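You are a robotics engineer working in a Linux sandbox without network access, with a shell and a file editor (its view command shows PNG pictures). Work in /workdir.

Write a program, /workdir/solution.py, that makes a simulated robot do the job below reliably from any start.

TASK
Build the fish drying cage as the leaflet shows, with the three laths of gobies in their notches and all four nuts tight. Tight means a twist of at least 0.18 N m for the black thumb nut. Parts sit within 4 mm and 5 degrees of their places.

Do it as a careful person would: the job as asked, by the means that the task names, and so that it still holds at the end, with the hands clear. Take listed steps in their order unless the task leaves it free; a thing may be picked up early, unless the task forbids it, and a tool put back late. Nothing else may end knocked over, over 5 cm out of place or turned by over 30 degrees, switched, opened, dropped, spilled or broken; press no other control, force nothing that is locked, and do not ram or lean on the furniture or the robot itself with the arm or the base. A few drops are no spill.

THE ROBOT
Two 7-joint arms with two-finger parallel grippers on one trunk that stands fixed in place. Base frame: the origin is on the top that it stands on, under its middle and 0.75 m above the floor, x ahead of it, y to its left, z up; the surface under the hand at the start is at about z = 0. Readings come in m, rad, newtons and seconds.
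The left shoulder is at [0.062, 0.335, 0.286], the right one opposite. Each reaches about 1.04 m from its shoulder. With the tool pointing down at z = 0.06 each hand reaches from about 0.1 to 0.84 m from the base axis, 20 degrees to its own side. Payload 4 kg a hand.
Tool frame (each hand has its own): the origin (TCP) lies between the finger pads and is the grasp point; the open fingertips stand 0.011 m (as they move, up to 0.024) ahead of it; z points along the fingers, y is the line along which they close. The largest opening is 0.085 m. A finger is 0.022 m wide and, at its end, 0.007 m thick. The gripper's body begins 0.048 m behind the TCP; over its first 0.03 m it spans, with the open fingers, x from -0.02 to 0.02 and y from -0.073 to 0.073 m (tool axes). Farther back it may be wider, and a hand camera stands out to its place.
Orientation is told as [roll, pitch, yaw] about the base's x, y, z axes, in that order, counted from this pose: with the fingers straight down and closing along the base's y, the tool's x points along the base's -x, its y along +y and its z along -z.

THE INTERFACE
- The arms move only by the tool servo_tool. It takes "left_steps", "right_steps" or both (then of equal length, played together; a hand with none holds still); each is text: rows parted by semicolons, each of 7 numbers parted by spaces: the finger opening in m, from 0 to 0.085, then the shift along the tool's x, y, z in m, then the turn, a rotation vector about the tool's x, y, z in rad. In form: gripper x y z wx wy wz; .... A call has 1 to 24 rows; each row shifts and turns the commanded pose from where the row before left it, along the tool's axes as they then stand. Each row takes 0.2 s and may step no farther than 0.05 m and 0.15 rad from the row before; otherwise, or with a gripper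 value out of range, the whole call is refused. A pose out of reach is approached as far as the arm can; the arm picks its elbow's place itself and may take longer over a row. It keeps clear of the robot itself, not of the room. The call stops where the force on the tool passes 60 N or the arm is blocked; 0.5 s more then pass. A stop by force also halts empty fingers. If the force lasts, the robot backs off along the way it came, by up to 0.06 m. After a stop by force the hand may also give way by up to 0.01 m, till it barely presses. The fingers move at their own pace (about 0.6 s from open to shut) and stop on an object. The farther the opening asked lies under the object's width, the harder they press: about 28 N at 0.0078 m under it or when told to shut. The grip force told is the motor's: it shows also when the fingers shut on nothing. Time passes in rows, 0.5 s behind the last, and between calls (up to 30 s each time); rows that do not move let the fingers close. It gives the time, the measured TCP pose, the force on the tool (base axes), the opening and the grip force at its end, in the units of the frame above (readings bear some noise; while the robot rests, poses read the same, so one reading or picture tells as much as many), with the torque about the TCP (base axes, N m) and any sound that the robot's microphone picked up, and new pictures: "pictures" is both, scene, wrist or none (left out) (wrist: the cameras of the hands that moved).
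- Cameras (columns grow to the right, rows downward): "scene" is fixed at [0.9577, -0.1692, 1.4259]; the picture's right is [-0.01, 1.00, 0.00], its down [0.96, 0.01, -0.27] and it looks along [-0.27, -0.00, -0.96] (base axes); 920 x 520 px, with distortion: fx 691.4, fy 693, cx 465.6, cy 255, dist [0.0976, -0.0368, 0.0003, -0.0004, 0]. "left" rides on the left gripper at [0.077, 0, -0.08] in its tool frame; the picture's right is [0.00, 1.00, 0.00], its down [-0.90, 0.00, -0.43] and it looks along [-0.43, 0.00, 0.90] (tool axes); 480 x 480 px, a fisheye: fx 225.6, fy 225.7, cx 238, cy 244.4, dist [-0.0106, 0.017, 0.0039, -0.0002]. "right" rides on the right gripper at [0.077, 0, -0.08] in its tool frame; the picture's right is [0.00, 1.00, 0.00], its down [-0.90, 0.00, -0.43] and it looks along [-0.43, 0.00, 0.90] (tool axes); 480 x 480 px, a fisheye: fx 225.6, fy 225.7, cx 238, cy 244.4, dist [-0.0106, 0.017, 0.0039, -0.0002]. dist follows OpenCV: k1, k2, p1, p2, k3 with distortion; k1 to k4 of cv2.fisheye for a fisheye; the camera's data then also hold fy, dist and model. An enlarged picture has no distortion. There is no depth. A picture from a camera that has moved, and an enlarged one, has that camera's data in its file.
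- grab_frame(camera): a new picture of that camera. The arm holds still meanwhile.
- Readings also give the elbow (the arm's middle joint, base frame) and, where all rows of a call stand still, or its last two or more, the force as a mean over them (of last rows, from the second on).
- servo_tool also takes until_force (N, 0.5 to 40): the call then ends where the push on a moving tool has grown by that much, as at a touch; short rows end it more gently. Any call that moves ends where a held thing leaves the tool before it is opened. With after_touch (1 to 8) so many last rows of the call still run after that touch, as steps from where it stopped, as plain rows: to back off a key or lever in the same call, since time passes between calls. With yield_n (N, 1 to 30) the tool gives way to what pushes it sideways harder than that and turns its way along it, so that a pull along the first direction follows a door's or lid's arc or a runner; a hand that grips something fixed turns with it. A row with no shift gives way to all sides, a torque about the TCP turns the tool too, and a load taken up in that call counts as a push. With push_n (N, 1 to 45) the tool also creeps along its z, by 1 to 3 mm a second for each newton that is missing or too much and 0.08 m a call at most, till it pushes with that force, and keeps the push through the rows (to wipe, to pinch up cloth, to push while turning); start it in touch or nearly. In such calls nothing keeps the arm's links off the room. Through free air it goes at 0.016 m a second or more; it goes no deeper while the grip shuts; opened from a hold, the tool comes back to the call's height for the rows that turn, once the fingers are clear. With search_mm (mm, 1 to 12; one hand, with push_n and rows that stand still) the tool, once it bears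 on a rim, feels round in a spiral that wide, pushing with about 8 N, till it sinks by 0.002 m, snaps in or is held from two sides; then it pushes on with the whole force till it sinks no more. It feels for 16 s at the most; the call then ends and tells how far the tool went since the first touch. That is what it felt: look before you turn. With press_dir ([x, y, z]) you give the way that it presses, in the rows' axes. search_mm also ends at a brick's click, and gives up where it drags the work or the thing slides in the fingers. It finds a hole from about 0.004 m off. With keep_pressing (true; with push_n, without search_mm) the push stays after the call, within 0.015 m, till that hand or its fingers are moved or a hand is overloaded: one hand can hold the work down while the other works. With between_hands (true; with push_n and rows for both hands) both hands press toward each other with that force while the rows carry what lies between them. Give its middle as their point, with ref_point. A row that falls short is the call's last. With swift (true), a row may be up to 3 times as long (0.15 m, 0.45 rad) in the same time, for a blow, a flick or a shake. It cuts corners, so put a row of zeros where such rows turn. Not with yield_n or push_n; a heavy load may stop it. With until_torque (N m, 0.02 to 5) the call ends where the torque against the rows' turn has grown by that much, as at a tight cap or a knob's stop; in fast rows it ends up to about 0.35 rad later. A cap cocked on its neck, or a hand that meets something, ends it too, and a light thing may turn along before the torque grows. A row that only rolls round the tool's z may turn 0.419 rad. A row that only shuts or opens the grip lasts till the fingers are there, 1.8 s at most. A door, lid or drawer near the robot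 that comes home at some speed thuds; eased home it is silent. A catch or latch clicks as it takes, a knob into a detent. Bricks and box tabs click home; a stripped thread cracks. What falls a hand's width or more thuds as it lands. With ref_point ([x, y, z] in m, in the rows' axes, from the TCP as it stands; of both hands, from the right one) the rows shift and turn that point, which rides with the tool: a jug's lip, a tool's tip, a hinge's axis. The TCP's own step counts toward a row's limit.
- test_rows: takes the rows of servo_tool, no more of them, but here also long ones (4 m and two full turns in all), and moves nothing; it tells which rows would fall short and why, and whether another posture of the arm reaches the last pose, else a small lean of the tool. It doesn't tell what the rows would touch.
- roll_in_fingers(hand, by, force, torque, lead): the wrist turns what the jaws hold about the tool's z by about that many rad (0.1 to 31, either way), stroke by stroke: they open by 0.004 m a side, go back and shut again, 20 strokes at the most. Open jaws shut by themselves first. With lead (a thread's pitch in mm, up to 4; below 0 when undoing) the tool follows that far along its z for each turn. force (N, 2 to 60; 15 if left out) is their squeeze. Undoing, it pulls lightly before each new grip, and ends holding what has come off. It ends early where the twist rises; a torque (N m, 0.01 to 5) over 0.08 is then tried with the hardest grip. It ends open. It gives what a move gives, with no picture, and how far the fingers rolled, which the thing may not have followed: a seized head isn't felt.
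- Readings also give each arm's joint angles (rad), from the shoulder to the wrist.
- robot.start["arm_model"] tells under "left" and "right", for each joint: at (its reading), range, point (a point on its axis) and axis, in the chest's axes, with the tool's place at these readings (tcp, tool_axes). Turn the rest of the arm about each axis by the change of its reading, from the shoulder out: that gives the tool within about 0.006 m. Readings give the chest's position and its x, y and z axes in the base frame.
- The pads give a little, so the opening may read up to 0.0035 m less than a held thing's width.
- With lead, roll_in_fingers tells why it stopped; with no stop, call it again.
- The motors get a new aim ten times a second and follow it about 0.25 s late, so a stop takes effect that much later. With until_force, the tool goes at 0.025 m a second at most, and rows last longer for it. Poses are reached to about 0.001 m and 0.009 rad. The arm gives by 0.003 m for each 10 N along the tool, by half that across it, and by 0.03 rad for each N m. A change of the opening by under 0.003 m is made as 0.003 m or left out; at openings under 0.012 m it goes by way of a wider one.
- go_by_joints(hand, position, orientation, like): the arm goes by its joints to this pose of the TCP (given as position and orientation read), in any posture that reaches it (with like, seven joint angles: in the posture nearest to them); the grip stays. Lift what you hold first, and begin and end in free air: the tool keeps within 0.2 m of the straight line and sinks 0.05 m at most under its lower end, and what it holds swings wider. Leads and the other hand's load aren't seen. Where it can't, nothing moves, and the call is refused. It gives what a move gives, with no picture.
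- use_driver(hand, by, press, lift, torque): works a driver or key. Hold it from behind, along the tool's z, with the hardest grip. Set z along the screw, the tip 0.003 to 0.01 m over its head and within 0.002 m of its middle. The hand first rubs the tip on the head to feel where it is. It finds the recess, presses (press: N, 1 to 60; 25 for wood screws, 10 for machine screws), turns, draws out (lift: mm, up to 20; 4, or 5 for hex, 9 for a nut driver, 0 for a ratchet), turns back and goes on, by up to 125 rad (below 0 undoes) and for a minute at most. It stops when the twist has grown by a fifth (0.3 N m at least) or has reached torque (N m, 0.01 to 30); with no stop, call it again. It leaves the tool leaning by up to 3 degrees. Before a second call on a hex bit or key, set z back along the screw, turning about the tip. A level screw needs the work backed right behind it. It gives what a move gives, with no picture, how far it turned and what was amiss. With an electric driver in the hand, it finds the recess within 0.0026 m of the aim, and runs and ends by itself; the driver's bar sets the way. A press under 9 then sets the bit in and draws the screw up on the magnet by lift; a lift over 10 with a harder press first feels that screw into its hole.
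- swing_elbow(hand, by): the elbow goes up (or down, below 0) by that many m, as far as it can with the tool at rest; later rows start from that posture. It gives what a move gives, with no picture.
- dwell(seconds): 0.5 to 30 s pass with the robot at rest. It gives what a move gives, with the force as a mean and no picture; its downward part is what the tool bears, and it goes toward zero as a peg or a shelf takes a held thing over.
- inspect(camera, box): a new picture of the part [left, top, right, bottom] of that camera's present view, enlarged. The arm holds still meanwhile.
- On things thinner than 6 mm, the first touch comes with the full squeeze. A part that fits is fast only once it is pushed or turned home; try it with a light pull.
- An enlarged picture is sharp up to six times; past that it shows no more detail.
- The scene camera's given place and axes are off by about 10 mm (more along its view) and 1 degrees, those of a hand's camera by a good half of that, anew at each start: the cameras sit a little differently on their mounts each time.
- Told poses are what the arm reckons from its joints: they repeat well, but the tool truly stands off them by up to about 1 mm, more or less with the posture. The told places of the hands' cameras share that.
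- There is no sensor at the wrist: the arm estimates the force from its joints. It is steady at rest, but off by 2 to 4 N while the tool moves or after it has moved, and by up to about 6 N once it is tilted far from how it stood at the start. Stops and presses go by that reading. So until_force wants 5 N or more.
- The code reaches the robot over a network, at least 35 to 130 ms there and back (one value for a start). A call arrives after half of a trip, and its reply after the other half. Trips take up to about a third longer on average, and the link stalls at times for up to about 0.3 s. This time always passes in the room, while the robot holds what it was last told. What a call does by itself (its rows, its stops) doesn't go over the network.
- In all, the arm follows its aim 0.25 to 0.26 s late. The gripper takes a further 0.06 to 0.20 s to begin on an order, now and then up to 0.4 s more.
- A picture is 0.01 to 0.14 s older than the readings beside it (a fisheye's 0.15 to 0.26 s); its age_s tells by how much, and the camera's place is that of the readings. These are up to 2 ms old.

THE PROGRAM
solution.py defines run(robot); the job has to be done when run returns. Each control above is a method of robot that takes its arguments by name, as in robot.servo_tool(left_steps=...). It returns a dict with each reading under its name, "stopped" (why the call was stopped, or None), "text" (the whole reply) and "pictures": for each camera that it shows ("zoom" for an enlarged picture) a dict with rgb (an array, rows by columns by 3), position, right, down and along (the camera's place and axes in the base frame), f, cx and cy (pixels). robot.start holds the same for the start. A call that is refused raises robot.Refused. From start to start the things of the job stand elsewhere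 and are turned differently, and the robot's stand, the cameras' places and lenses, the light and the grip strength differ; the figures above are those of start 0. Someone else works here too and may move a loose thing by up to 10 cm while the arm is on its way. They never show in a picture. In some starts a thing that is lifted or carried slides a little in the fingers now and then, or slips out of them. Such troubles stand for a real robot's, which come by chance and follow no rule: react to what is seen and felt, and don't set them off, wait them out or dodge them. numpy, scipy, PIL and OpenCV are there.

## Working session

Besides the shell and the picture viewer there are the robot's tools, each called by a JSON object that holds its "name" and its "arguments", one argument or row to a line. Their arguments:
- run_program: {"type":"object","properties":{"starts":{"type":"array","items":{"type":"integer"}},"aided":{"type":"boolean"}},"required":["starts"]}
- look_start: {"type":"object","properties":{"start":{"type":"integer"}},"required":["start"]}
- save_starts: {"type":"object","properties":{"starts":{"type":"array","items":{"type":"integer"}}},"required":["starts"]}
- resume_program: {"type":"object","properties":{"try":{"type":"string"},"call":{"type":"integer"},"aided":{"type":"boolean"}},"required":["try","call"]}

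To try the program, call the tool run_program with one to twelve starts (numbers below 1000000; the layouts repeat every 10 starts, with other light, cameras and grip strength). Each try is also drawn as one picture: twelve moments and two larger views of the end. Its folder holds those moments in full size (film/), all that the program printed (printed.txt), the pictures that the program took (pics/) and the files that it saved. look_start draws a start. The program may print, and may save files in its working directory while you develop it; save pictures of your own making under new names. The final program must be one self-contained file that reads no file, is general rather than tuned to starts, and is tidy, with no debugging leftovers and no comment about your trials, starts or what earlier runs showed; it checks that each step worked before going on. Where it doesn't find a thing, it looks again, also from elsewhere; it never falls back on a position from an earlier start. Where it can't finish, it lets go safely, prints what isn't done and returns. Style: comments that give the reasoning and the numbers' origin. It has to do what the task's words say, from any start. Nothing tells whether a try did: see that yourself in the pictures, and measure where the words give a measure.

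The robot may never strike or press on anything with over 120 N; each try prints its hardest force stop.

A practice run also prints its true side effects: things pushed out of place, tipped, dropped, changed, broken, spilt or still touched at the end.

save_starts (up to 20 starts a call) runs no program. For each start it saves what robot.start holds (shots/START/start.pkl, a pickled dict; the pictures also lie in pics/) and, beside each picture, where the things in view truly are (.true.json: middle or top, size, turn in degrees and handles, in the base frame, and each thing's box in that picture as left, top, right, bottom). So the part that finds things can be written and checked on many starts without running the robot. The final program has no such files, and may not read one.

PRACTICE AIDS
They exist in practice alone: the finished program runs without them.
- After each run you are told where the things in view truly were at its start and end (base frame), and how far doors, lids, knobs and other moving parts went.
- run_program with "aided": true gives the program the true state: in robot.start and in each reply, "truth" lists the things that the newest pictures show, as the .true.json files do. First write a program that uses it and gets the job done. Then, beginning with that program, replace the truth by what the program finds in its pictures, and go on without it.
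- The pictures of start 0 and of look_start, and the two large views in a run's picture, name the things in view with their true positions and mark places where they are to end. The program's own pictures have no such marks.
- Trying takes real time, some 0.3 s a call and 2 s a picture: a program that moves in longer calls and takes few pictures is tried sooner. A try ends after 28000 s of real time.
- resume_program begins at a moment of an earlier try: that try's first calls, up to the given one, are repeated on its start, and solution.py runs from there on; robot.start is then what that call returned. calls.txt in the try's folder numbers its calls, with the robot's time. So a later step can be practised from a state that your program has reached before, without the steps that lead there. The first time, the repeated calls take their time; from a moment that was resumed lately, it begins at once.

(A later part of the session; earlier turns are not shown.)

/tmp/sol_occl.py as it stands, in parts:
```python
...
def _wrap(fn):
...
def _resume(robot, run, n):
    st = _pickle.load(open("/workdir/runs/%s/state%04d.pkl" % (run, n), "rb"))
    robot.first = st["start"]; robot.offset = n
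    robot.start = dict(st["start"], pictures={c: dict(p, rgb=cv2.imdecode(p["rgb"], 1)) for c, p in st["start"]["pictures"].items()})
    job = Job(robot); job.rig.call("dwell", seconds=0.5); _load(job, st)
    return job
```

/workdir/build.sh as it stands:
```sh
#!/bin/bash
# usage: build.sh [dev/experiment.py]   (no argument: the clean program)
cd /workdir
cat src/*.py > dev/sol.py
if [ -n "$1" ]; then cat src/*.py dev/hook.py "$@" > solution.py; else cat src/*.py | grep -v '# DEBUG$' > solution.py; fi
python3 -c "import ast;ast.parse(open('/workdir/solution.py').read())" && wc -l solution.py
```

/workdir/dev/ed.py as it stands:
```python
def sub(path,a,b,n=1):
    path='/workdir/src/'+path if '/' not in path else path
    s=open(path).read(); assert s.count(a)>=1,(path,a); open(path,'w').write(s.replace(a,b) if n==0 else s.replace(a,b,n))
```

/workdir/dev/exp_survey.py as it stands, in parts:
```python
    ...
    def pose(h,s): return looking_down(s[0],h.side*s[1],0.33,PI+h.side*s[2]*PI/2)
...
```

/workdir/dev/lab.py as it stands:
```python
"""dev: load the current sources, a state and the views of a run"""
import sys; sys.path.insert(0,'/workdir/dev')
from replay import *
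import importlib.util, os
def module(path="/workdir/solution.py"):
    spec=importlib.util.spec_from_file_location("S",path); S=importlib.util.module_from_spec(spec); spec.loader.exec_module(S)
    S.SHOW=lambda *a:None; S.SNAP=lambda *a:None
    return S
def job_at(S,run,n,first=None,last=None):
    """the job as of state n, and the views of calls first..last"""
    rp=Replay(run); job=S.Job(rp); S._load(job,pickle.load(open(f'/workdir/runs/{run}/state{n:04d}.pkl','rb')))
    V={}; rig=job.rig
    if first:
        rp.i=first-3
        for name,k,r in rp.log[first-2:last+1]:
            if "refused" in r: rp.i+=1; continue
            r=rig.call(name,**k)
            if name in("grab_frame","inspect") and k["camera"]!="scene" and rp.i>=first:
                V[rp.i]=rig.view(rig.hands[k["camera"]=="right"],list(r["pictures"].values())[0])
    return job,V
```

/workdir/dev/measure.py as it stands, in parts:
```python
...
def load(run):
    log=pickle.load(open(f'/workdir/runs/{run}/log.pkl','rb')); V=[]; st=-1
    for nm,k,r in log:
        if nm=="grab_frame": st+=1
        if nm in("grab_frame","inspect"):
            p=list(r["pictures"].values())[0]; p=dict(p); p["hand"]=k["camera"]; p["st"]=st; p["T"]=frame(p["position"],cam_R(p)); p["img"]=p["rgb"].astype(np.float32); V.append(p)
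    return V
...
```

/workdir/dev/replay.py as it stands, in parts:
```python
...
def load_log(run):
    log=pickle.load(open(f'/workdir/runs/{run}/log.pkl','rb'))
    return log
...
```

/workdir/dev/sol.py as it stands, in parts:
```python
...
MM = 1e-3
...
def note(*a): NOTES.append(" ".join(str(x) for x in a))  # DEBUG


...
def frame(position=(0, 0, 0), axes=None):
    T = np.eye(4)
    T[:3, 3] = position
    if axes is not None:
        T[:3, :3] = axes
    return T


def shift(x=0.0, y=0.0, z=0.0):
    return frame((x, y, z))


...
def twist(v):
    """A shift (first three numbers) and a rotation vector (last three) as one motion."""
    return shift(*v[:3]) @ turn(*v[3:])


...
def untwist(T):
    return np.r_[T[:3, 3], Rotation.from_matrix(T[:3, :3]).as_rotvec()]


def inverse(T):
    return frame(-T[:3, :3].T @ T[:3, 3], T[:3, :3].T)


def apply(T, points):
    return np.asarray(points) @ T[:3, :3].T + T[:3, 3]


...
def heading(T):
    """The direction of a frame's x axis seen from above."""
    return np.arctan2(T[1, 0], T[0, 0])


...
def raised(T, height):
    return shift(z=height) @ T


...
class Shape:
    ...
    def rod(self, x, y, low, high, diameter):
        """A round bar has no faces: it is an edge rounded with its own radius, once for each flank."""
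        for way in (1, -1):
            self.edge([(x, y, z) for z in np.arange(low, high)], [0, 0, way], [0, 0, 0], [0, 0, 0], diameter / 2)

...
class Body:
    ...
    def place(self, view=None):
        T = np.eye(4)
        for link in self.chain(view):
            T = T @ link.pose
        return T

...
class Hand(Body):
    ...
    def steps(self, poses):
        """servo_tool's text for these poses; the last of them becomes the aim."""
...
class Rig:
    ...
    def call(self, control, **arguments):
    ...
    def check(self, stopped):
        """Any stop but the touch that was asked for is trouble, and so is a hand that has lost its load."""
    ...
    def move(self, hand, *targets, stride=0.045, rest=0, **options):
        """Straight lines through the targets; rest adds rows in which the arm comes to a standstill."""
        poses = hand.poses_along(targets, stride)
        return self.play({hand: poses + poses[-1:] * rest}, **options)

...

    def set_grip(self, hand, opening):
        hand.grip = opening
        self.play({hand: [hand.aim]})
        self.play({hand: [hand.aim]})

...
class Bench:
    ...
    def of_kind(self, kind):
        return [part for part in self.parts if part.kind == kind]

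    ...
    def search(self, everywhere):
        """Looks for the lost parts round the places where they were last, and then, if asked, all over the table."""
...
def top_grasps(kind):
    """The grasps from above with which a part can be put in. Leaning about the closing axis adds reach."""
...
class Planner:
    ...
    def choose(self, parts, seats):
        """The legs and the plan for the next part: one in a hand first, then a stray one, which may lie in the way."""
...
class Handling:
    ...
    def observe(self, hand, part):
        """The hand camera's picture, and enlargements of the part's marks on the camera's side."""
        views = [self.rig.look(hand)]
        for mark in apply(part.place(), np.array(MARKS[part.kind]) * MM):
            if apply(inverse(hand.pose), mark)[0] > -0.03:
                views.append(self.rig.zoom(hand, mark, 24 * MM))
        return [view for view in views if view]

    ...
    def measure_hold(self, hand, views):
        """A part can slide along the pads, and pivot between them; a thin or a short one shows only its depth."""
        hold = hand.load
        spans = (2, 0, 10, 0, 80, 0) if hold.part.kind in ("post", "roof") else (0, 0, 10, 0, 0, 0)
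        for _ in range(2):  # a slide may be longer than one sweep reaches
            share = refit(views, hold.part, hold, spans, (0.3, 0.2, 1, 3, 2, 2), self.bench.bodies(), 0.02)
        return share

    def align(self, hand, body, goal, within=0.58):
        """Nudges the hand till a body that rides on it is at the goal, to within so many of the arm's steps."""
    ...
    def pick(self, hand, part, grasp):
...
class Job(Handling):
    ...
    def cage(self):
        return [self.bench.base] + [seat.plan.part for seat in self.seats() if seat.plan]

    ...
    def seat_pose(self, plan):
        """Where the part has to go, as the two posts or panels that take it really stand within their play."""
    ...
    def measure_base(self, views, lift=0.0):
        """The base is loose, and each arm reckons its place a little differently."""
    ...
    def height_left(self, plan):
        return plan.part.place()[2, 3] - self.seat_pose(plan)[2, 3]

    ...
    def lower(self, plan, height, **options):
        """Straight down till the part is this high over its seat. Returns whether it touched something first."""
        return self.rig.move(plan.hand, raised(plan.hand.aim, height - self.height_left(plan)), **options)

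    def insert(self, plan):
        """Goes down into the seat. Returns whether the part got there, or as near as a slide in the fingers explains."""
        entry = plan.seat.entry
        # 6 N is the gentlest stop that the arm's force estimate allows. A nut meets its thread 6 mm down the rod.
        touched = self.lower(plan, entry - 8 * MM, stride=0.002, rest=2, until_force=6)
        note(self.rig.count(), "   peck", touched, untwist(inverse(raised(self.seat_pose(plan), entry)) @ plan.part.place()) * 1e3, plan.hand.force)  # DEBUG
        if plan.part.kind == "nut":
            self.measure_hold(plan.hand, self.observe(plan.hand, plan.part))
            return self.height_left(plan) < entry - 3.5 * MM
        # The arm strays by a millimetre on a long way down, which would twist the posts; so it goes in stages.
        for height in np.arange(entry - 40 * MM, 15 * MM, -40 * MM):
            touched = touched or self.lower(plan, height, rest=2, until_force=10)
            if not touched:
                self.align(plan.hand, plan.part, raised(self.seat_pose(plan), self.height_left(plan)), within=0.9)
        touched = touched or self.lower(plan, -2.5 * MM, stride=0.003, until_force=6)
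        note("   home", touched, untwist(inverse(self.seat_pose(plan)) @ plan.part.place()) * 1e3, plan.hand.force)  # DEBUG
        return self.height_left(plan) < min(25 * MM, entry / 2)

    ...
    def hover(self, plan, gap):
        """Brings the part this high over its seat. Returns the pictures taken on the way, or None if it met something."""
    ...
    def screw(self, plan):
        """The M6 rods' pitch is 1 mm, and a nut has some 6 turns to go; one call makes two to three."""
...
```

```bash
cd /workdir; cat > dev/exp_feel.py <<'E'
def _exp(robot):
    job = _resume(robot, "020_start49", 614); rig, bench = job.rig, job.bench
    offs = iter([(1.5,0),(0,2),(-2,-2),(3,0),(-1.5,1),(1,-1.5),(0,-3),(2,2),(-1,0),(1,1),(1,0),(0,1)])
    for k in range(4):
        seats = [s for s in job.seats("nut") if not s.plan]
        loose = [p for p in bench.of_kind("nut") if p not in job.cage()]
        legs, plan = job.planner.choose(loose, seats); hand = plan.hand; part = plan.part
        job.pick(hand, part, plan.grasp)
        gap = plan.seat.entry + 9 * MM
        views = job.hover(plan, gap)
        for j in range(3):
            x, y = next(offs)
            job.measure_base(views)
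            job.align(hand, part, shift(x * MM, y * MM, gap) @ job.seat_pose(plan)); over = hand.aim
            t = job.lower(plan, plan.seat.entry - 8 * MM, stride=0.002, rest=2, until_force=6)
            h0 = job.height_left(plan) - plan.seat.entry; p0 = hand.pose[:3, 3].copy()
            r = rig.call("servo_tool", **{hand.name + "_steps": hand.steps([hand.aim] * 2)}, push_n=8, search_mm=4)
            hand.aim = hand.pose
            print((x, y), "h %.1f -> %.1f" % (h0 * 1e3, (job.height_left(plan) - plan.seat.entry) * 1e3), (hand.pose[:3, 3] - p0) * 1e3, hand.force, round(r["t"], 1), r["stopped"], "|", " / ".join(l for l in r["text"].split("\n") if not l.startswith(("left_","right_","chest","left joints","right joints","t:")))[:300])
            views = job.observe(hand, part); job.measure_hold(hand, views); job.measure_base(views)
            print("    hold", untwist(hand.load.pose) * 1e3, "base", bench.base.pose[:3, 3] * 1e3, round(heading(bench.base.pose) * 1e3), "off", untwist(inverse(raised(job.seat_pose(plan), plan.seat.entry)) @ part.place()) * 1e3)
            if j < 2:
                t = rig.move(hand, raised(hand.aim, gap - job.height_left(plan)), stride=0.003, rest=2, until_force=8)
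                print("    lifted, caught:", t)
                if t: break
                views = job.observe(hand, part); job.measure_hold(hand, views)
        hand.load, plan.seat.plan = None, plan
        part.parent, part.pose = bench.base, inverse(bench.base.pose) @ job.seat_pose(plan)
        if k == 0: job.screw(plan); print("tight", plan.tight)
        rig.set_grip(hand, plan.grasp.opening); rig.move(hand, raised(hand.aim, 0.05), stride=0.03)
run = _wrap(_exp)
E
./build.sh dev/exp_feel.py
```

```text
2351 solution.py
```

{"name": "resume_program", "arguments": {
  "try": "020_start49",
  "call": 614,
  "aided": true
}}

```text
start 49: the program ran to its end; ended at 1063 s after 78 calls; force stops 0; side effects: cage nut2 is still touched; picture: runs/021_start49/film.png
truly, at the start (base frame, m): grooved post middle [0.608, -0.28, 0.076], turned 90.0 degrees; grooved post middle [0.608, -0.21, 0.076], turned 180.0 degrees; grooved post middle [0.608, -0.14, 0.076], turned 90.0 degrees; grooved post middle [0.608, -0.07, 0.076], turned 180.0 degrees; long gauze panel middle [0.424, -0.465, 0.074], turned 90.0 degrees; long gauze panel middle [0.499, -0.465, 0.074], turned 90.0 degrees; short gauze panel middle [0.572, -0.445, 0.075], turned 90.0 degrees; short gauze panel middle [0.647, -0.445, 0.075], turned 90.0 degrees; lath of gobies middle [0.675, 0.11, 0.07], turned 180.0 degrees; lath of gobies middle [0.63, 0.11, 0.07], turned 180.0 degrees; lath of gobies middle [0.585, 0.11, 0.07], turned 180.0 degrees; cage roof middle [0.46, 0.11, 0.025], turned 90.0 degrees; black thumb nut middle [0.67, -0.28, 0.016], turned 90.0 degrees; black thumb nut middle [0.67, -0.21, 0.016], turned 90.0 degrees; black thumb nut middle [0.67, -0.14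, 0.016], turned 90.0 degrees; black thumb nut middle [0.67, -0.07, 0.016], turned 90.0 degrees
truly, at the end (base frame, m): grooved post middle [0.55, -0.262, 0.096], turned 94.0 degrees; grooved post middle [0.533, -0.063, 0.096], turned -175.0 degrees; grooved post middle [0.421, -0.273, 0.096], turned 3.0 degrees; grooved post middle [0.404, -0.074, 0.095], turned -85.0 degrees; long gauze panel middle [0.413, -0.173, 0.095], turned -85.0 degrees; long gauze panel middle [0.542, -0.162, 0.095], turned -85.0 degrees; short gauze panel middle [0.468, -0.068, 0.095], turned -175.0 degrees; short gauze panel middle [0.485, -0.268, 0.095], turned -175.0 degrees; lath of gobies middle [0.477, -0.169, 0.107], turned -85.0 degrees; lath of gobies middle [0.482, -0.222, 0.107], turned 95.0 degrees; lath of gobies middle [0.472, -0.114, 0.107], turned -85.0 degrees; cage roof middle [0.478, -0.168, 0.18], turned 95.0 degrees; black thumb nut middle [0.404, -0.075, 0.18], turned 115.0 degrees; black thumb nut middle [0.533, -0.064, 0.186], turned 135.0 degrees; black thumb nut middle [0.67, -0.14, 0.016], turned 90.0 degrees; black thumb nut middle [0.67, -0.07, 0.016], turned 90.0 degrees
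(1.5, 0) h -1.2 -> -9.6 [-3.1 -0.2 -8.4] [ 1.2 -0.4  2.9] 808.9 stopped in row 2 (right hand): it sank and bears again, or is held from two sides; the commanded pose is now the measured one | the right tool went since the first touch: [-0.0034, -0.0003, -0.0081] / stopped in row 2 (right hand): it sank and bears again, or is held from two sides; the commanded pose is now the measured one
    hold [ 0.8  0.1  0.4  0.1 -5.4  0. ] base [ 472.9 -174.    28.6] 1576 off [-0.8  0.2 -9.4  1.6 -1.6 -3.3]
    lifted, caught: True
tight True
(0, 2) h -1.1 -> -9.3 [-1.5 -2.9 -8.2] [-2.2 -0.2  2.2] 1036.1 stopped in row 2 (right hand): it sank and bears again, or is held from two sides; the commanded pose is now the measured one | the right tool went since the first touch: [-0.0012, -0.003, -0.008] / stopped in row 2 (right hand): it sank and bears again, or is held from two sides; the commanded pose is now the measured one
    hold [ 0.4  0.1  0.1  0.5  1.8 -0. ] base [ 471.  -173.4   28.6] 1570 off [-1.1  0.1 -9.2 -1.9 -4.5  2.8]
    lifted, caught: False
(-2, -2) h -9.5 -> -9.7 [-2.6 10.4 -0.2] [ 5.6 -5.4  8.3] 1063.1 None | the right tool went since the first touch: [-0.003, 0.0109, -0.0003]
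<run_path>.Trouble: the base is not where it was
real s 568 cpu 15 {'dwell': 1, 'servo_tool': 147, 'grab_frame': 26, 'inspect': 11, 'roll_in_fingers': 369, 'swing_elbow': 1} calls 79
```

```bash
cd /workdir/dev; cat src 2>/dev/null; cat ../src/*.py hook.py > sol.py; cat > nuts2.py <<'E'
# believed vs true: nut in hand, base
from lab import *
import re,glob
from scipy.spatial.transform import Rotation as Ro
S=module('/workdir/dev/sol.py')
num=lambda s:np.array(re.findall(r'-?[\d.]+',s),float)
rows={}
for f in sorted(glob.glob('/workdir/runs/'+sys.argv[1]+'*/notes.txt')):
    run=f.split('/')[-2]; log=load_log(run); kind=None; L=open(f).read().split('\n')
    for k,l in enumerate(L):
        m=re.search(r'#(\d+) pick (.*?) (left|right) share \S+ moved \[(.*?)\] \[(.*?)\]',l)
        if m:
            kind=m.group(2); hand=m.group(3)
            if kind=='nut':
                p=num(m.group(5)); i=int(m.group(1)); T=[x for j in range(i-4,i+1) for x in log[j][2].get('truth') or [] if 'nut' in x['name'] and np.linalg.norm(np.array(x['centre'])*1e3-p)<12]
                if T: rows.setdefault((hand,'pick'),[]).append(p+(0,0,8)-np.array(T[0]['centre'])*1e3)
        m=re.search(r'#(\d+) far share \S+ \[(.*?)\]',l)
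        if m and kind=='nut':
            i=int(m.group(1)); h=num(m.group(2))*1e-3
            r=[log[j][2] for j in range(i-4,i) if log[j][0]=='servo_tool'][-1]
            T=S.frame(r[hand+'_position'],Ro.from_euler('xyz',r[hand+'_orientation']).as_matrix())@S.DOWN
            nut=S.apply(T@S.twist(h)@S.inverse(S.top_grasps('nut')[0].pose),(0,0,0.008))
            N=[x for x in log[i-1][2].get('truth') or [] if 'nut' in x['name'] and np.linalg.norm(np.array(x['centre'])-nut)<0.01]
            b=num(re.search(r'\[(.*?)\]',L[k+1]).group(1)) if 'base' in L[k+1] else None
            P=[x['centre'] for x in log[i-1][2].get('truth') or [] if 'post' in x['name']]
            if N:
                e=(nut-N[0]['centre'])*1e3; rows.setdefault((hand,'nut world'),[]).append(e); rows.setdefault((hand,'nut tool'),[]).append(T[:3,:3].T@e)
            if b is not None and len(P)==4:
                e=b-(np.mean(P,0)*1e3-(0,0,67.5)); rows.setdefault((hand,'base world'),[]).append(e); rows.setdefault((hand,'base tool'),[]).append(T[:3,:3].T@e)
        m=re.search(r'placed nut share \S+ \[(.*?)\]',l)
        if m: rows.setdefault((hand,'placed'),[]).append(num(m.group(1))[:3])
np.set_printoptions(precision=2)
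for k in sorted(rows): v=np.array(rows[k]); print(k,len(v),v.mean(0),v.std(0))
E
python3 nuts2.py 020; python3 nuts2.py 018
```

```text
('left', 'base tool') 8 [-0.57 -0.41 -0.25] [0.48 0.27 0.74]
('left', 'base world') 8 [-0.11  0.69  0.25] [0.47 0.29 0.74]
('left', 'nut tool') 8 [-1.09 -0.3   0.84] [0.35 0.19 0.31]
('left', 'nut world') 8 [-0.57  0.98 -0.84] [0.26 0.31 0.31]
('left', 'pick') 8 [-0.8   0.75 -0.82] [0.4  0.43 0.37]
('left', 'placed') 8 [-0.09  0.06  0.7 ] [0.31 0.32 0.25]
('right', 'base tool') 39 [ 0.11 -0.25 -0.63] [0.76 0.68 0.68]
('right', 'base world') 39 [-0.03  0.27  0.63] [0.79 0.65 0.67]
('right', 'nut tool') 39 [-0.66  0.1   0.48] [0.43 0.43 0.48]
('right', 'nut world') 39 [-0.48 -0.37 -0.48] [0.44 0.51 0.48]
('right', 'pick') 41 [-0.42 -0.27 -0.17] [0.56 0.59 0.52]
('right', 'placed') 83 [-0.01 -0.07  0.55] [0.43 0.54 0.31]
('left', 'base tool') 6 [-0.24  0.21 -0.33] [0.47 0.71 0.49]
('left', 'base world') 6 [-0.32  0.02  0.33] [0.72 0.46 0.49]
('left', 'nut tool') 6 [-0.61  0.2   0.05] [0.72 0.46 0.85]
('left', 'nut world') 6 [-0.57  0.29 -0.05] [0.78 0.36 0.85]
('left', 'pick') 6 [-0.68  0.25 -0.4 ] [0.3  0.54 0.28]
('left', 'placed') 6 [0.28 0.35 0.87] [0.29 0.51 0.23]
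('right', 'base tool') 17 [-0.71  0.04 -0.54] [0.93 0.52 0.49]
('right', 'base world') 17 [-0.51 -0.48  0.54] [0.79 0.71 0.49]
('right', 'nut tool') 17 [-1.26  0.17  0.74] [0.65 0.35 0.76]
('right', 'nut world') 17 [-0.97 -0.57 -0.74] [0.76 0.58 0.76]
('right', 'pick') 18 [-0.5  -0.65 -0.18] [0.47 0.4  0.51]
('right', 'placed') 33 [0.27 0.23 0.62] [0.49 0.52 0.75]
```

```bash
cd /workdir/dev; python3 - <<'E'
from ed import sub
sub('80_job.py','''        if plan.part.kind == "nut":
            self.measure_hold(plan.hand, self.observe(plan.hand, plan.part))
            return self.height_left(plan) < entry - 3.5 * MM
''','''        if plan.part.kind == "nut":
            if self.on_thread(plan):
                return True
            self.rig.feel(plan.hand)
            return self.on_thread(plan)
''')
sub('80_job.py','''    def insert(self, plan):
''','''    def on_thread(self, plan):
        """A nut sinks 1 to 2 mm if it stands on its rod's tip, and 7 to 9 mm if it slips over it."""
        self.measure_hold(plan.hand, self.observe(plan.hand, plan.part))
        note("   sunk", (self.height_left(plan) - plan.seat.entry) * 1e3)  # DEBUG
        return self.height_left(plan) < plan.seat.entry - 5 * MM

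    def insert(self, plan):
''')
sub('80_job.py',"# 6 N is the gentlest stop that the arm's force estimate allows. A nut meets its thread 6 mm down the rod.","# 6 N is the gentlest stop that the arm's force estimate allows.")
sub('50_arms.py','''    def set_grip(self, hand, opening):
''','''    def feel(self, hand):
        """Feels round for a hole under the part in a hand; the pictures have to tell what came of it."""
        self.call("servo_tool", **{f"{hand.name}_steps": hand.steps([hand.aim] * 2)}, push_n=8, search_mm=4)
        hand.aim = hand.pose
        self.check(None)

    def set_grip(self, hand, opening):
''')
E
cat ../src/*.py hook.py > sol.py; cat t18.py; sed -n '/#65[0-9] pick nut/,$p' ../runs/020_start99/notes.txt | grep -v "refit\|miss\|there\|base 0" | cut -c1-200 | head -70
```

```text
from lab import *
import collections,time
S=module("/workdir/dev/sol.py"); np.set_printoptions(precision=0,suppress=True,linewidth=200)
for a in sys.argv[1].split(','):
    run,n=a.split(':'); job,V=job_at(S,run if '_' in run else '019_start'+run,int(n)); b=job.bench; P=job.planner
    for part in [p for p in b.parts if p.strayed and p.parent is None]:
        C=collections.Counter(); ok=[]; obs=b.obstacles(part)
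        for g in S.all_grasps(part.kind):
            tool=part.place()@g.pose
            if tool[2,2]>=-0.45: C['steep']+=1; continue
            bulk=S.gripper_shape(g.opening,with_camera=True); over=tool@S.shift(z=-0.05)
            hit={o.kind for o in obs if S.overlap(S.Body('hand',tool,shape=bulk),o,1e-3)}
            if hit: C['at:'+'+'.join(sorted(hit))]+=1; continue
            if not S.clear(g,[tool@S.shift(z=-0.025),over]+[S.raised(over,h) for h in (.04,.08,.12)],obs): C['way']+=1; continue
            h=[h.name for h in job.rig.hands if P.can_pick(h,part,g)]; C['ok' if h else 'reach']+=1
            if not h: print('      reach',tool[:3,3]*1e3,tool[:3,2]*100,tool[:3,0]*100,[(h.posture_for(tool,True) is not None) for h in job.rig.hands])
            if h: ok.append((h,S.untwist(g.pose)*(1e3,1e3,1e3,57,57,57),g.width*1e3))
        print(a,part.kind,len(S.all_grasps(part.kind)),dict(C)); [print('    ',*o) for o in ok[:4]]
        seats=[s for s in job.seats(part.kind) if not s.plan]; t=time.time(); legs,plan=P.route_from_rest(part,seats)
        print('  route',[(h.name,S.untwist(g.pose)*(1e3,1e3,1e3,57,57,57),g.width*1e3) for h,g in legs],'%.0fs'%(time.time()-t))
#652 pick nut right share 0.79 moved [-0.9  0.3 -0.   1.2  0.1  0. ] [ 669.8 -279.8    8.3]
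   opening 28.1 20.5 [-2.  -2.7 -1.4]
#659    held share 0.82 [0.2 0.  0.3 0.  1.7 0. ] -> [ 0.3  0.1  0.3 -0.1  1.7  0. ]
   call 661 servo_tool STOP stopped in row 12 (right hand): the held thing left the tool; the commanded pose is now the measured one | t: 833.7 / heard: thud
SETBACK #661 the nut slipped out of the right hand
== state 663 t 835.6 recover
   cands [46.4 46.1 45.7 45.6 45.5 44.9 44.8 44. ]
   fits [(-90, 18), (155, 85), (154, 85), (103, 81)]
   fits [(155, 85), (101, 80)]
#679 guess nut 0.85 [ 597.2 -124.2   24. ]
   cands [55.9 55.7 55.1 54.9 54.8 54.5 54.1 52.7]
   fits [(381, 77), (381, 77), (385, 78), (273, 77), (274, 78), (272, 77), (275, 78)]
   fits [(382, 78), (274, 78)]
#695 close nut 0.78 (array([ 597.2, -124.3,   17.8]), 180)
== state 711 t 925.0 fill
plan 
#718 pick nut right share 0.82 moved [-0.3 -0.1  0.1  0.1 -0.1  0. ] [ 670.2 -210.     8.6]
   opening 28.1 20.5 [ 0.2 -0.4  0.3]
#725    held share 0.84 [-0.5  0.   0.5  0.  -0.1  0. ] -> [-0.5 -0.   0.5 -0.  -0.1  0. ]
#729 far share 0.86 [-0.6  0.   0.5  0.  -0.4  0. ] [-0.6 -1.4 -0.8]
#734    peck False [-0.1 -0.  -9.  -2.5 -1.7  4. ] [-0.8 -1.  -1.9]
   call 737 roll_in_fingers STOP None | t: 1028.9 / fingers rolled: 16.232 / strokes: 6
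   roll [537.6 -74.4 203.1] [-0.1 -1.3 -1.1]
   call 738 roll_in_fingers STOP None | t: 1100.7 / fingers rolled: 15.708 / strokes: 6
   roll [538.8 -74.7 199.5] [-2.3 -1.1 -1.8]
   call 739 roll_in_fingers STOP the twist at the wrist rose to the torque asked for | t: 1140.4 / fingers rolled: 5.812 / strokes: 4 / stopped: the twist at the wrist rose to the torque asked for
   roll [538.9 -74.7 197.9] [ 0.1 -0.6 -0.6]
== state 742 t 1143.5 inspect
#749    placed nut share 0.89 [ 0.4  0.3  0.7  0.  -0.  -0. ]
== state 749 t 1153.1 fill
plan 
#755 pick nut right share 0.74 moved [-0.5  0.2  0.8  0.6 -0.1  0. ] [ 670.  -139.8    8.3]
   opening 28.4 20.8 [-0.1 -0.8 -1.4]
#762    held share 0.87 [-0.4  0.  -0.   0.  -2.1  0. ] -> [-1.1  0.1 -0.   0.3 -2.1  0. ]
#766 far share 0.89 [-0.7  0.1 -0.6  1.2 -1.9  0. ] [ 0.3 -1.  -1.5]
#777    peck False [ 0.6  0.  -8.6 -1.4 -2.2 -1.9] [-0.5  0.1 -0.8]
   call 780 roll_in_fingers STOP None | t: 1256.0 / fingers rolled: 16.581 / strokes: 6
   roll [408.9 -75.1 201.1] [-2.3 -0.2 -0.6]
   call 781 roll_in_fingers STOP None | t: 1315.6 / fingers rolled: 12.566 / strokes: 5
   roll [408.8 -75.1 198.6] [-0.4 -1.2 -1.1]
   call 782 roll_in_fingers STOP None | t: 1391.6 / fingers rolled: 11.205 / strokes: 7
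   roll [409.2 -74.9 196.9] [ 0.7 -0.3  1. ]
   call 783 roll_in_fingers STOP None | t: 1452.1 / fingers rolled: 7.697 / strokes: 7
   roll [408.7 -75.2 197. ] [ 0.4 -1.2 -1. ]
   call 784 roll_in_fingers STOP the twist at the wrist rose to the torque asked for | t: 1484.3 / fingers rolled: 2.601 / strokes: 4 / stopped: the twist at the wrist rose to the torque asked for
   roll [409.  -74.8 196.8] [-0.2 -1.9 -2.9]
== state 787 t 1487.2 inspect
#793    placed nut share 0.88 [ 0.4  0.4  0.4  0.  -0.   0. ]
== state 793 t 1494.2 fill
plan 
#799 pick nut right share 0.75 moved [-0.1 -0.3  0.9  0.4  0.7  0. ] [670.2 -70.3   8.1]
   opening 26.7 20.9 [-0.7  0.8 -1.2]
#808    held share 0.75 [ 0.2  0.   0.4  0.  -4.3  0. ] -> [-0.4 -0.   0.4  0.  -4.4  0. ]
#812 far share 0.84 [-0.4 -0.1 -2.2  0.3 -4.6  0. ] [-2.1  0.1 -0.6]
   call 819 servo_tool STOP stopped in row 11 (right hand): touch | t: 1526.8
#819    peck True [ 0.2  0.3 -4.2  2.7  5.8  2.9] [-1.6  0.  -0.5]
   call 828 servo_tool STOP stopped in row 9 (right hand): touch | t: 1534.3
#828    peck True [ 0.3 -0.8 -2.4  0.2 -3.3  2.2] [-0.9  0.   0.3]
   call 835 servo_tool STOP stopped in row 9 (right hand): touch | t: 1540.3
#835    peck True [ 0.6  0.4 -1.8 -0.5  6.7  4.3] [-2.1 -0.4  1.1]
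#846    peck False [-1.1 -0.  -7.8 -1.1 -3.1  2.7] [ 0.2 -2.  -0.8]
   call 849 roll_in_fingers STOP None | t: 1612.2 / fingers rolled: 16.057 / strokes: 6
   roll [ 538.5 -274.6  199.2] [-0.7 -0.8 -2.1]
   call 850 roll_in_fingers STOP None | t: 1684.0 / fingers rolled: 15.708 / strokes: 6
   roll [ 538.7 -275.1  196.1] [-0.8 -0.5 -0.8]
   call 851 roll_in_fingers STOP the twist at the wrist rose to the torque asked for | t: 1747.2 / fingers rolled: 9.652 / strokes: 6 / stopped: the twist at the wrist rose to the torque asked for
   roll [ 539.6 -275.   196.6] [-0.5 -0.9 -0.4]
== state 854 t 1750.0 inspect
#860    placed nut share 0.86 [0.2 0.1 0.7 0.  0.  0. ]
== state 860 t 1755.4 fill
```

```bash
cd /workdir; cat src/45_stray.py
```

```text
# ---------------------------------------------------------------- finding a part that lies anyhow

class Chart:
    """The pictures from one place, projected on the table's plane, with the edges that border on one colour."""

    SIZE = 660  # pixels, one a millimetre

    def __init__(self, views, centre, kind, hands):
        self.eye, self.corner = views[0].eye()[:3, 3].astype(np.float32), (centre[:2] - self.SIZE / 2 * MM).astype(np.float32)
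        spots = self.spots(np.stack(np.meshgrid(*[np.arange(self.SIZE)] * 2), -1))
        picture, seen = np.zeros(spots.shape, np.float32), np.zeros(spots.shape[:2], bool)
        for view in sorted(views, key=lambda view: view.focal[0]):
            pixels = view.project(spots.reshape(-1, 3))
            inside = view.inside(pixels).reshape(seen.shape)
            picture[inside] = view.colours(pixels.reshape(*seen.shape, 2))[inside]
            seen |= inside
        coarse = spots[::6, ::6]
        fingers = views[0].hidden(coarse.reshape(-1, 3), hands).reshape(coarse.shape[:2])
        self.seen = cv2.erode(seen * np.kron(~fingers, np.ones((6, 6), np.uint8)), None, iterations=4)
        self.flat = cv2.GaussianBlur(np.log(picture + 20), None, 0.8)
        self.near = cv2.dilate(coloured(kind, cv2.blur(picture, (3, 3))).astype(np.uint8), None, iterations=4) * self.seen
        self.edges = (edge_field(self.flat, 0.04) * self.near).astype(np.complex64)

    def spots(self, pixels):
        return np.concatenate([self.corner + pixels * MM, 0 * pixels[..., :1]], -1)

    def cells(self, points):
        """The rows and columns at which points appear."""
        ray = points - self.eye
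        place = (self.eye[:2] - self.corner - ray[..., :2] * self.eye[2] / np.minimum(ray[..., 2:], -0.02)) / MM
        place = np.clip(place + 0.5, 0, self.SIZE - 1).astype(int)
        return place[..., 1], place[..., 0]

    def support(self, points, tangents):
        """How clearly an edge runs through each point in the given direction, from 0 to 1."""
        ray = points - self.eye
        way = tangents[..., :2] * ray[..., 2:] - ray[..., :2] * tangents[..., 2:]
        x, y, edge = way[..., 0], way[..., 1], self.edges[self.cells(points)]
        return np.maximum((edge.real * (y * y - x * x) - edge.imag * 2 * x * y) / (x * x + y * y + 1e-9), 0)

    def segments(self):
        """The rays to both ends of every straight edge of 20 mm or more, in brightness or in hue."""
        found = []
        for plane in (80 * self.flat.mean(2) - 220, 128 + 120 * (self.flat[..., 0] - self.flat[..., 2])):
            lines = cv2.createLineSegmentDetector().detect(np.clip(plane, 0, 255).astype(np.uint8))[0]
            found += [] if lines is None else list(lines.reshape(-1, 2, 2))
        ends = self.spots(np.reshape(found, (-1, 2, 2)))
        keep = (np.linalg.norm(ends[:, 1] - ends[:, 0], axis=1) > 0.02) & (self.near[self.cells(ends.mean(1))] > 0)
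        return ends[keep] - self.eye


class Scene:
    """Charts of one spot from several places, and the space that the known parts leave free."""

    CELL, CELLS = 2 * MM, np.array([330, 330, 150])

    def __init__(self, views, centre, kind, known):
        hands = [body for body in known if body.kind == "hand"]
        stations = itertools.groupby(views, key=lambda view: view.stance)
        self.charts = [Chart(list(group), centre, kind, hands) for _, group in stations]
        self.kind, self.corner = kind, np.r_[self.charts[0].corner, -4 * MM].astype(np.float32)
        self.space = np.pad(np.ones(self.CELLS - 2, bool), 1)
        for body in known:
            for low, high in body.shape.boxes if body not in hands else ():
                grid = np.stack(np.meshgrid(*(np.arange(a - 0.5 * MM, b + 1.2 * MM, 1.2 * MM) for a, b in zip(low, high))), -1)
                self.space[self.cells(apply(body.place(), grid))] = False

    def cells(self, points):
        return tuple(np.moveaxis(np.clip((points - self.corner) / self.CELL, 0, self.CELLS - 1).astype(int), -1, 0))

    def support(self, points, tangents):
        return sum(chart.support(points, tangents) for chart in self.charts) / len(self.charts) * self.space[self.cells(points)]

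    def lines(self, longest, count):
        """The clearest straight edges in space that belong to no known part, as pairs of ends."""
        found, rays = [], [chart.segments() for chart in self.charts]
        for (a, own), (b, other) in itertools.permutations(zip(self.charts, rays), 2):
            # An edge's ends are where its rays meet the plane through its image in another chart.
            normals = np.cross(other[:, 0], other[:, 1])
            depth = (normals @ (b.eye - a.eye))[None, :, None] / (np.einsum("iek,jk->ije", own, normals) + 1e-12)
            i, j = np.nonzero(((depth > 0.25) & (depth < 1.01)).all(2))
            ends = a.eye + depth[i, j, :, None] * own[i]
            between = np.cross(ends.mean(1) - b.eye, other[j].transpose(1, 0, 2))
            found.append(ends[(between[0] * between[1]).sum(1) < 0])
        ends = np.vstack(found).astype(np.float32)
        way = ends[:, 1:] - ends[:, :1]
        length = np.linalg.norm(way[:, 0], axis=1)
        clear = self.support(ends[:, :1] + np.linspace(0.05, 0.95, 12, dtype=np.float32)[:, None] * way, way).mean(1)
        merit = (clear - 0.25) * np.sqrt(length) * (length > 0.02) * (length < longest + 0.01)
        lines = []
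        while len(lines) < count and merit.max(initial=0) > 0:
            start, end = ends[merit.argmax()]
            lines.append((start, end))
            # Copies of it drop out and its neighbours count for less, so that every thing in view gets its turn.
            aside = np.linalg.norm(np.cross(ends - start, unit(end - start)), axis=2).max(1)
            abreast = np.linalg.norm(ends.mean(1) - (start + end) / 2, axis=1) < np.linalg.norm(end - start) / 2
            merit[abreast] *= np.select([aside < 3 * MM, aside < 25 * MM], [0, 0.8], 1)[abreast]
        return lines

    def dark_spots(self, count):
        """The places in space that are darker than their surroundings in most charts, over a nut's breadth."""
        heights, layers = np.arange(0.008, 0.2, 0.005), []
        spots = self.charts[0].spots(np.stack(np.meshgrid(*[np.arange(0, Chart.SIZE, 3)] * 2), -1))
        shades = [np.where(chart.seen, chart.flat.mean(2), np.median(chart.flat)) for chart in self.charts]
        for height in heights:
            shade = np.median([s[chart.cells(spots + (0, 0, height))] for s, chart in zip(shades, self.charts)], axis=0)
            layers.append(cv2.GaussianBlur(shade, None, 6) - cv2.GaussianBlur(shade, None, 2.5))
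        places = spots + heights[:, None, None, None] * (0, 0, 1)
        darkness = np.array(layers) * self.space[self.cells(places)]
        peaks = np.where(darkness == maximum_filter(darkness, (5, 7, 7)), darkness, 0)
        return places.reshape(-1, 3)[np.argsort(-peaks, axis=None)[:count]]

    def rate(self, poses, count):
        """The mean support for so many of a part's edge points, in each of these poses."""
        shape, scores = FALLEN[self.kind], []
        some = np.linspace(0, len(shape.points) - 1, count).astype(int)
        points, tangents, *faces = (v[some].astype(np.float32) for v in (shape.points, shape.tangent, shape.face_a, shape.face_b))
        for T in np.array_split(poses.astype(np.float32), len(poses) * count // 50000 + 1):
            axes, origin = T[:, :3, :3].transpose(0, 2, 1), T[:, None, :3, 3]
            places, ways = points @ axes + origin, tangents @ axes
            free, total, shown = self.space[self.cells(places)], 0, 0
            for chart in self.charts:
                lens = ((chart.eye - origin) @ T[:, :3, :3])[:, 0]
                facing = np.maximum(*(lens @ face.T - (points * face).sum(1) for face in faces)) > 0
                total, shown = total + (chart.support(places, ways) * facing * free).sum(1), shown + facing.sum(1)
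            scores.append(total / shown)
        return np.concatenate(scores)

    def best(self, poses, count, points):
        poses = poses[(poses[:, 2, :3] @ SHAPES[self.kind].corners.T + poses[:, 2, 3:]).min(1) > -0.015]
        return poses[np.argsort(-self.rate(poses, points))[:count]] if len(poses) else poses

    def candidates(self):
        """Likely poses of a part, best first."""
        shape, random = FALLEN[self.kind], np.random.default_rng(0)
        centred = shift(*shape.middle)
        if self.kind == "nut":
            turns = motions(0, Rotation.random(150, 0).as_rotvec()) @ inverse(centred)
            guesses = [shift(*spot) @ turns for spot in self.dark_spots(25)]
        else:
            guesses = [poses_on(shape, *line) for line in self.lines(np.ptp(shape.corners, axis=0).max(), 50)]
        poses = np.vstack([np.zeros((0, 4, 4))] + [self.best(self.best(group, 200, 24), 4, 96) for group in guesses])
        if not len(poses):
            return poses
        for spread in (4, 3, 2, 2, 1.5, 1, 1, 0.7):  # mm; each pose climbs by trying small changes
            changes = random.normal(size=(2, 50, 3)) * spread * MM * (random.random((2, 50, 3)) < 0.5)
            changes[:, 0] = 0
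            tries = poses[:, None] @ (centred @ motions(changes[0], changes[1] / turning_radii(shape)) @ inverse(centred))
            scores = self.rate(tries.reshape(-1, 4, 4), 96).reshape(len(poses), -1)
            keep = np.argsort(-scores.max(1))[:max(24, len(poses) * 2 // 3)]
            poses = tries[keep, scores.argmax(1)[keep]]
        note("   cands", scores.max(1)[keep][:8] * 100)  # DEBUG
        return poses


def turning_radii(shape):
    """How far a shape's edges lie from each of its axes."""
    return np.array([np.linalg.norm(np.cross(shape.points - shape.middle, axis), axis=1).max() for axis in np.eye(3)])


def frame_on(start, end):
    """A frame at one end of a line, with its z toward the other."""
    z = unit(end - start)
    x = unit(np.cross(z, np.eye(3)[np.abs(z).argmin()]))
    return frame(start, np.c_[x, np.cross(z, x), z])


def poses_on(shape, start, end):
    """All poses that lay a long edge of the shape along a line, flush at one end, rolled in steps of 3 mm."""
    poses = [np.zeros((0, 4, 4))]
    for edge in np.flatnonzero(np.bincount(shape.edge_id) > max(60, np.linalg.norm(end - start) / MM - 12)):
        ends = shape.points[shape.edge_id == edge][[0, -1]]
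        radius = np.linalg.norm(np.cross(shape.points - ends[0], unit(ends[1] - ends[0])), axis=1).max()
        rolls = motions(0, np.arange(0, 2 * PI, 3 * MM / radius)[:, None] * (0, 0, 1))
        poses += [frame_on(*line) @ rolls @ inverse(frame_on(*own)) for line in ((start, end), (end, start)) for own in (ends, ends[::-1])]
    return np.vstack(poses)


def look_alikes(kind):
    """The turns after which a part fills nearly the same space."""
    if kind == "post":
        return [about_middle(kind, 0, 0, k * PI / 2) for k in range(4)]
    if kind == "lath":
        return [shift(z=0.5 * MM) @ turn(x=k * PI / 2) @ shift(z=-0.5 * MM) for k in range(4)]
    middle = {"nut": 10.2, "roof": ROOF_THICKNESS / 2}.get(kind, PANEL_HEIGHT / 2) * MM
    return [np.eye(4), shift(z=2 * middle) @ turn(x=PI)][:1 if kind == "short panel" else 2]


def leanings(part):
    """The poses to which a push may have tipped a panel in its stand."""
    if "panel" not in part.kind:
        return []
    upright = shift(*part.pose[:3, 3]) @ turn(z=heading(part.pose))
    # The slot is 30 mm deep, and the panel tips about its middle.
    return [upright @ shift(z=15 * MM) @ turn(x=lean) @ shift(z=-15 * MM) for lean in np.arange(-0.16, 0.17, 0.04)]


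FOUND = 0.72  # seen from all round, a part agrees with 0.75 to 0.95 of its outline, and clutter with under 0.7


def best_fit(views, kind, poses, known):
    """Fits a part from each of these poses; returns the agreement and the pose of the one that explains most edges."""
    results, stances = [(-np.inf, 0.0, None)], {view.stance: view.stance.pose for view in views}
    for pose in poses:
        middle = Body("frame", pose @ shift(*SHAPES[kind].middle))
        body = Body(kind, shift(*-SHAPES[kind].middle), middle, FALLEN[kind])
        # From all round, the told poses disagree by about 1 mm on the table, so they give a little too.
        freedom = {middle: np.r_[3, 3, 3, 3 / turning_radii(body.shape)], **dict.fromkeys(stances, (0, 0, 0, 1, 1, 0))}
        fit(views, [body], freedom, known + [body], (1.5, 1.0, 0.7, 0.5, 0.3))
        if kind == "nut" and abs(middle.pose[2, 2]) > 0.99:  # it is too small to show that it lies flat
            middle.pose = shift(*middle.pose[:3, 3]) @ turn(x=PI * (middle.pose[2, 2] < 0))
        sunk = apply(body.place(), body.shape.points)[:, 2].min() < -4 * MM
        # The boxes fill the bores, so a part on a rod seems to reach into the base.
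        if not sunk and not any(overlap(body, other, -2.5 * MM) for other in known if other.kind not in ("hand", "base")):
            body.shape = SHAPES[kind]
            share, count = agreement(views, body, known + [body])
            # By chance alone, a third of the points meet an edge.
            results.append((count * (share - 0.35), share * min(count / 100, 1), body.place()))
        for stance, told in stances.items():
            stance.pose = told
    note("   fits", [(round(r[0]), round(r[1] * 100)) for r in results[1:]])  # DEBUG
    return max(results, key=lambda result: result[0])[1:]


def find_stray(views, centre, kind, known, guesses=()):
    """The agreement and pose of the likeliest part of a kind that is not yet known, however it lies."""
    distinct = []
    for pose in [*guesses, *Scene(views, centre, kind, known).candidates()]:
        corners = apply(pose, SHAPES[kind].corners)
        if len(distinct) < 8 and all(np.linalg.norm(corners[:, None] - other, axis=2).min(1).max() > 3 * MM for _, other in distinct):
            distinct.append((pose, corners))
    share, pose = best_fit(views, kind, [pose for pose, _ in distinct], known)
    return best_fit(views, kind, [pose @ T for T in look_alikes(kind)], known) if share else (share, pose)
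```

```bash
cd /workdir/dev; python3 t18.py 020_start99:711,020_start99:860 | cut -c1-220; sed -n '/== state 860/,$p' ../runs/020_start99/notes.txt | grep -v "refit\|miss\|there\|base 0\|cands\|fits" | cut -c1-160 | head -30
```

```text
020_start99:711 nut 296 {'steep': 216, 'at:lath+long panel+post+roof': 8, 'at:lath+long panel+roof+room': 6, 'at:base+lath+long panel+post+roof+room': 6, 'at:base+holder+long panel+post+room': 4, 'at:base+holder+lath+lon
  route [] 0s
020_start99:860 nut 296 {'steep': 216, 'at:base+lath+long panel+nut+post+roof': 8, 'at:lath+long panel+roof+room': 6, 'at:base+lath+long panel+nut+post+roof+room': 6, 'at:base+holder+long panel+post+roof+room': 4, 'at:ba
  route [] 0s
== state 860 t 1755.4 fill
SETBACK #860 no hand can bring a nut to its place
== state 862 t 1760.4 recover
#877 guess nut 0.81 [ 597.2 -123.5   24.5]
#893 close nut 0.74 (array([ 597.4, -123.3,   16.2]), 180)
== state 909 t 1846.0 fill
SETBACK #909 no hand can bring a nut to its place
== state 911 t 1856.6 recover
#927 guess nut 0.81 [ 597.2 -123.4   24.6]
#943 close nut 0.73 (array([ 597.4, -123.2,   16.1]), 180)
== state 959 t 1947.7 fill
SETBACK #959 no hand can bring a nut to its place
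== state 961 t 1958.4 recover
#977 guess nut 0.81 [ 597.1 -123.4   24.6]
#993 close nut 0.75 (array([ 597.5, -123.2,   16.3]), 180)
== state 1009 t 2051.2 fill
SETBACK #1009 no hand can bring a nut to its place
== state 1011 t 2061.9 recover
#1027 guess nut 0.82 [ 597.2 -123.5   24.7]
#1043 close nut 0.73 (array([ 597.5, -123.2,   16.2]), 180)
== state 1059 t 2152.4 fill
SETBACK #1059 no hand can bring a nut to its place
== state 1061 t 2161.9 recover
#1077 guess nut 0.83 [ 597.2 -123.4   24.5]
#1093 close nut 0.75 (array([ 597.5, -123.2,   16.4]), 180)
== state 1109 t 2253.2 fill
SETBACK #1109 no hand can bring a nut to its place
== state 1111 t 2263.8 recover
#1127 guess nut 0.81 [ 597.2 -123.4   24.5]
#1143 close nut 0.74 (array([ 597.5, -123.2,   16.2]), 180)
```

```bash
cd /workdir/dev; python3 t18.py 020_start99:860 | cut -c1-900; ls ../runs/020_start99/ | grep -i found; ls ../runs/020_start99/film | head -20
```

```text
020_start99:860 nut 296 {'steep': 216, 'at:base+lath+long panel+nut+post+roof': 8, 'at:lath+long panel+roof+room': 6, 'at:base+lath+long panel+nut+post+roof+room': 6, 'at:base+holder+long panel+post+roof+room': 4, 'at:base+holder+lath+long panel+nut+post+roof+room': 2, 'at:holder+lath+long panel+post+roof': 4, 'at:base+holder+lath+long panel+post+roof+room': 4, 'at:base+holder+lath+long panel+nut+post+roof+room+short panel': 8, 'at:holder+room': 4, 'at:holder+roof+room': 2, 'at:holder+long panel+roof+room': 2, 'at:base+lath+long panel+nut+post+roof+room+short panel': 12, 'at:room': 10, 'at:lath+long panel+roof': 2, 'at:roof+room': 2, 'at:base+lath+long panel+post+roof+short panel': 2, 'at:long panel+post+roof+room': 2}
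  route [] 0s
v0695_found.jpg
v0893_found.jpg
v0943_found.jpg
v0993_found.jpg
v1043_found.jpg
v1093_found.jpg
v1143_found.jpg
00_0s.png
01_80s.png
02_115s.png
03_185s.png
04_289s.png
05_456s.png
06_636s.png
07_876s.png
08_1159s.png
09_1612s.png
10_1940s.png
11_2369s.png
```

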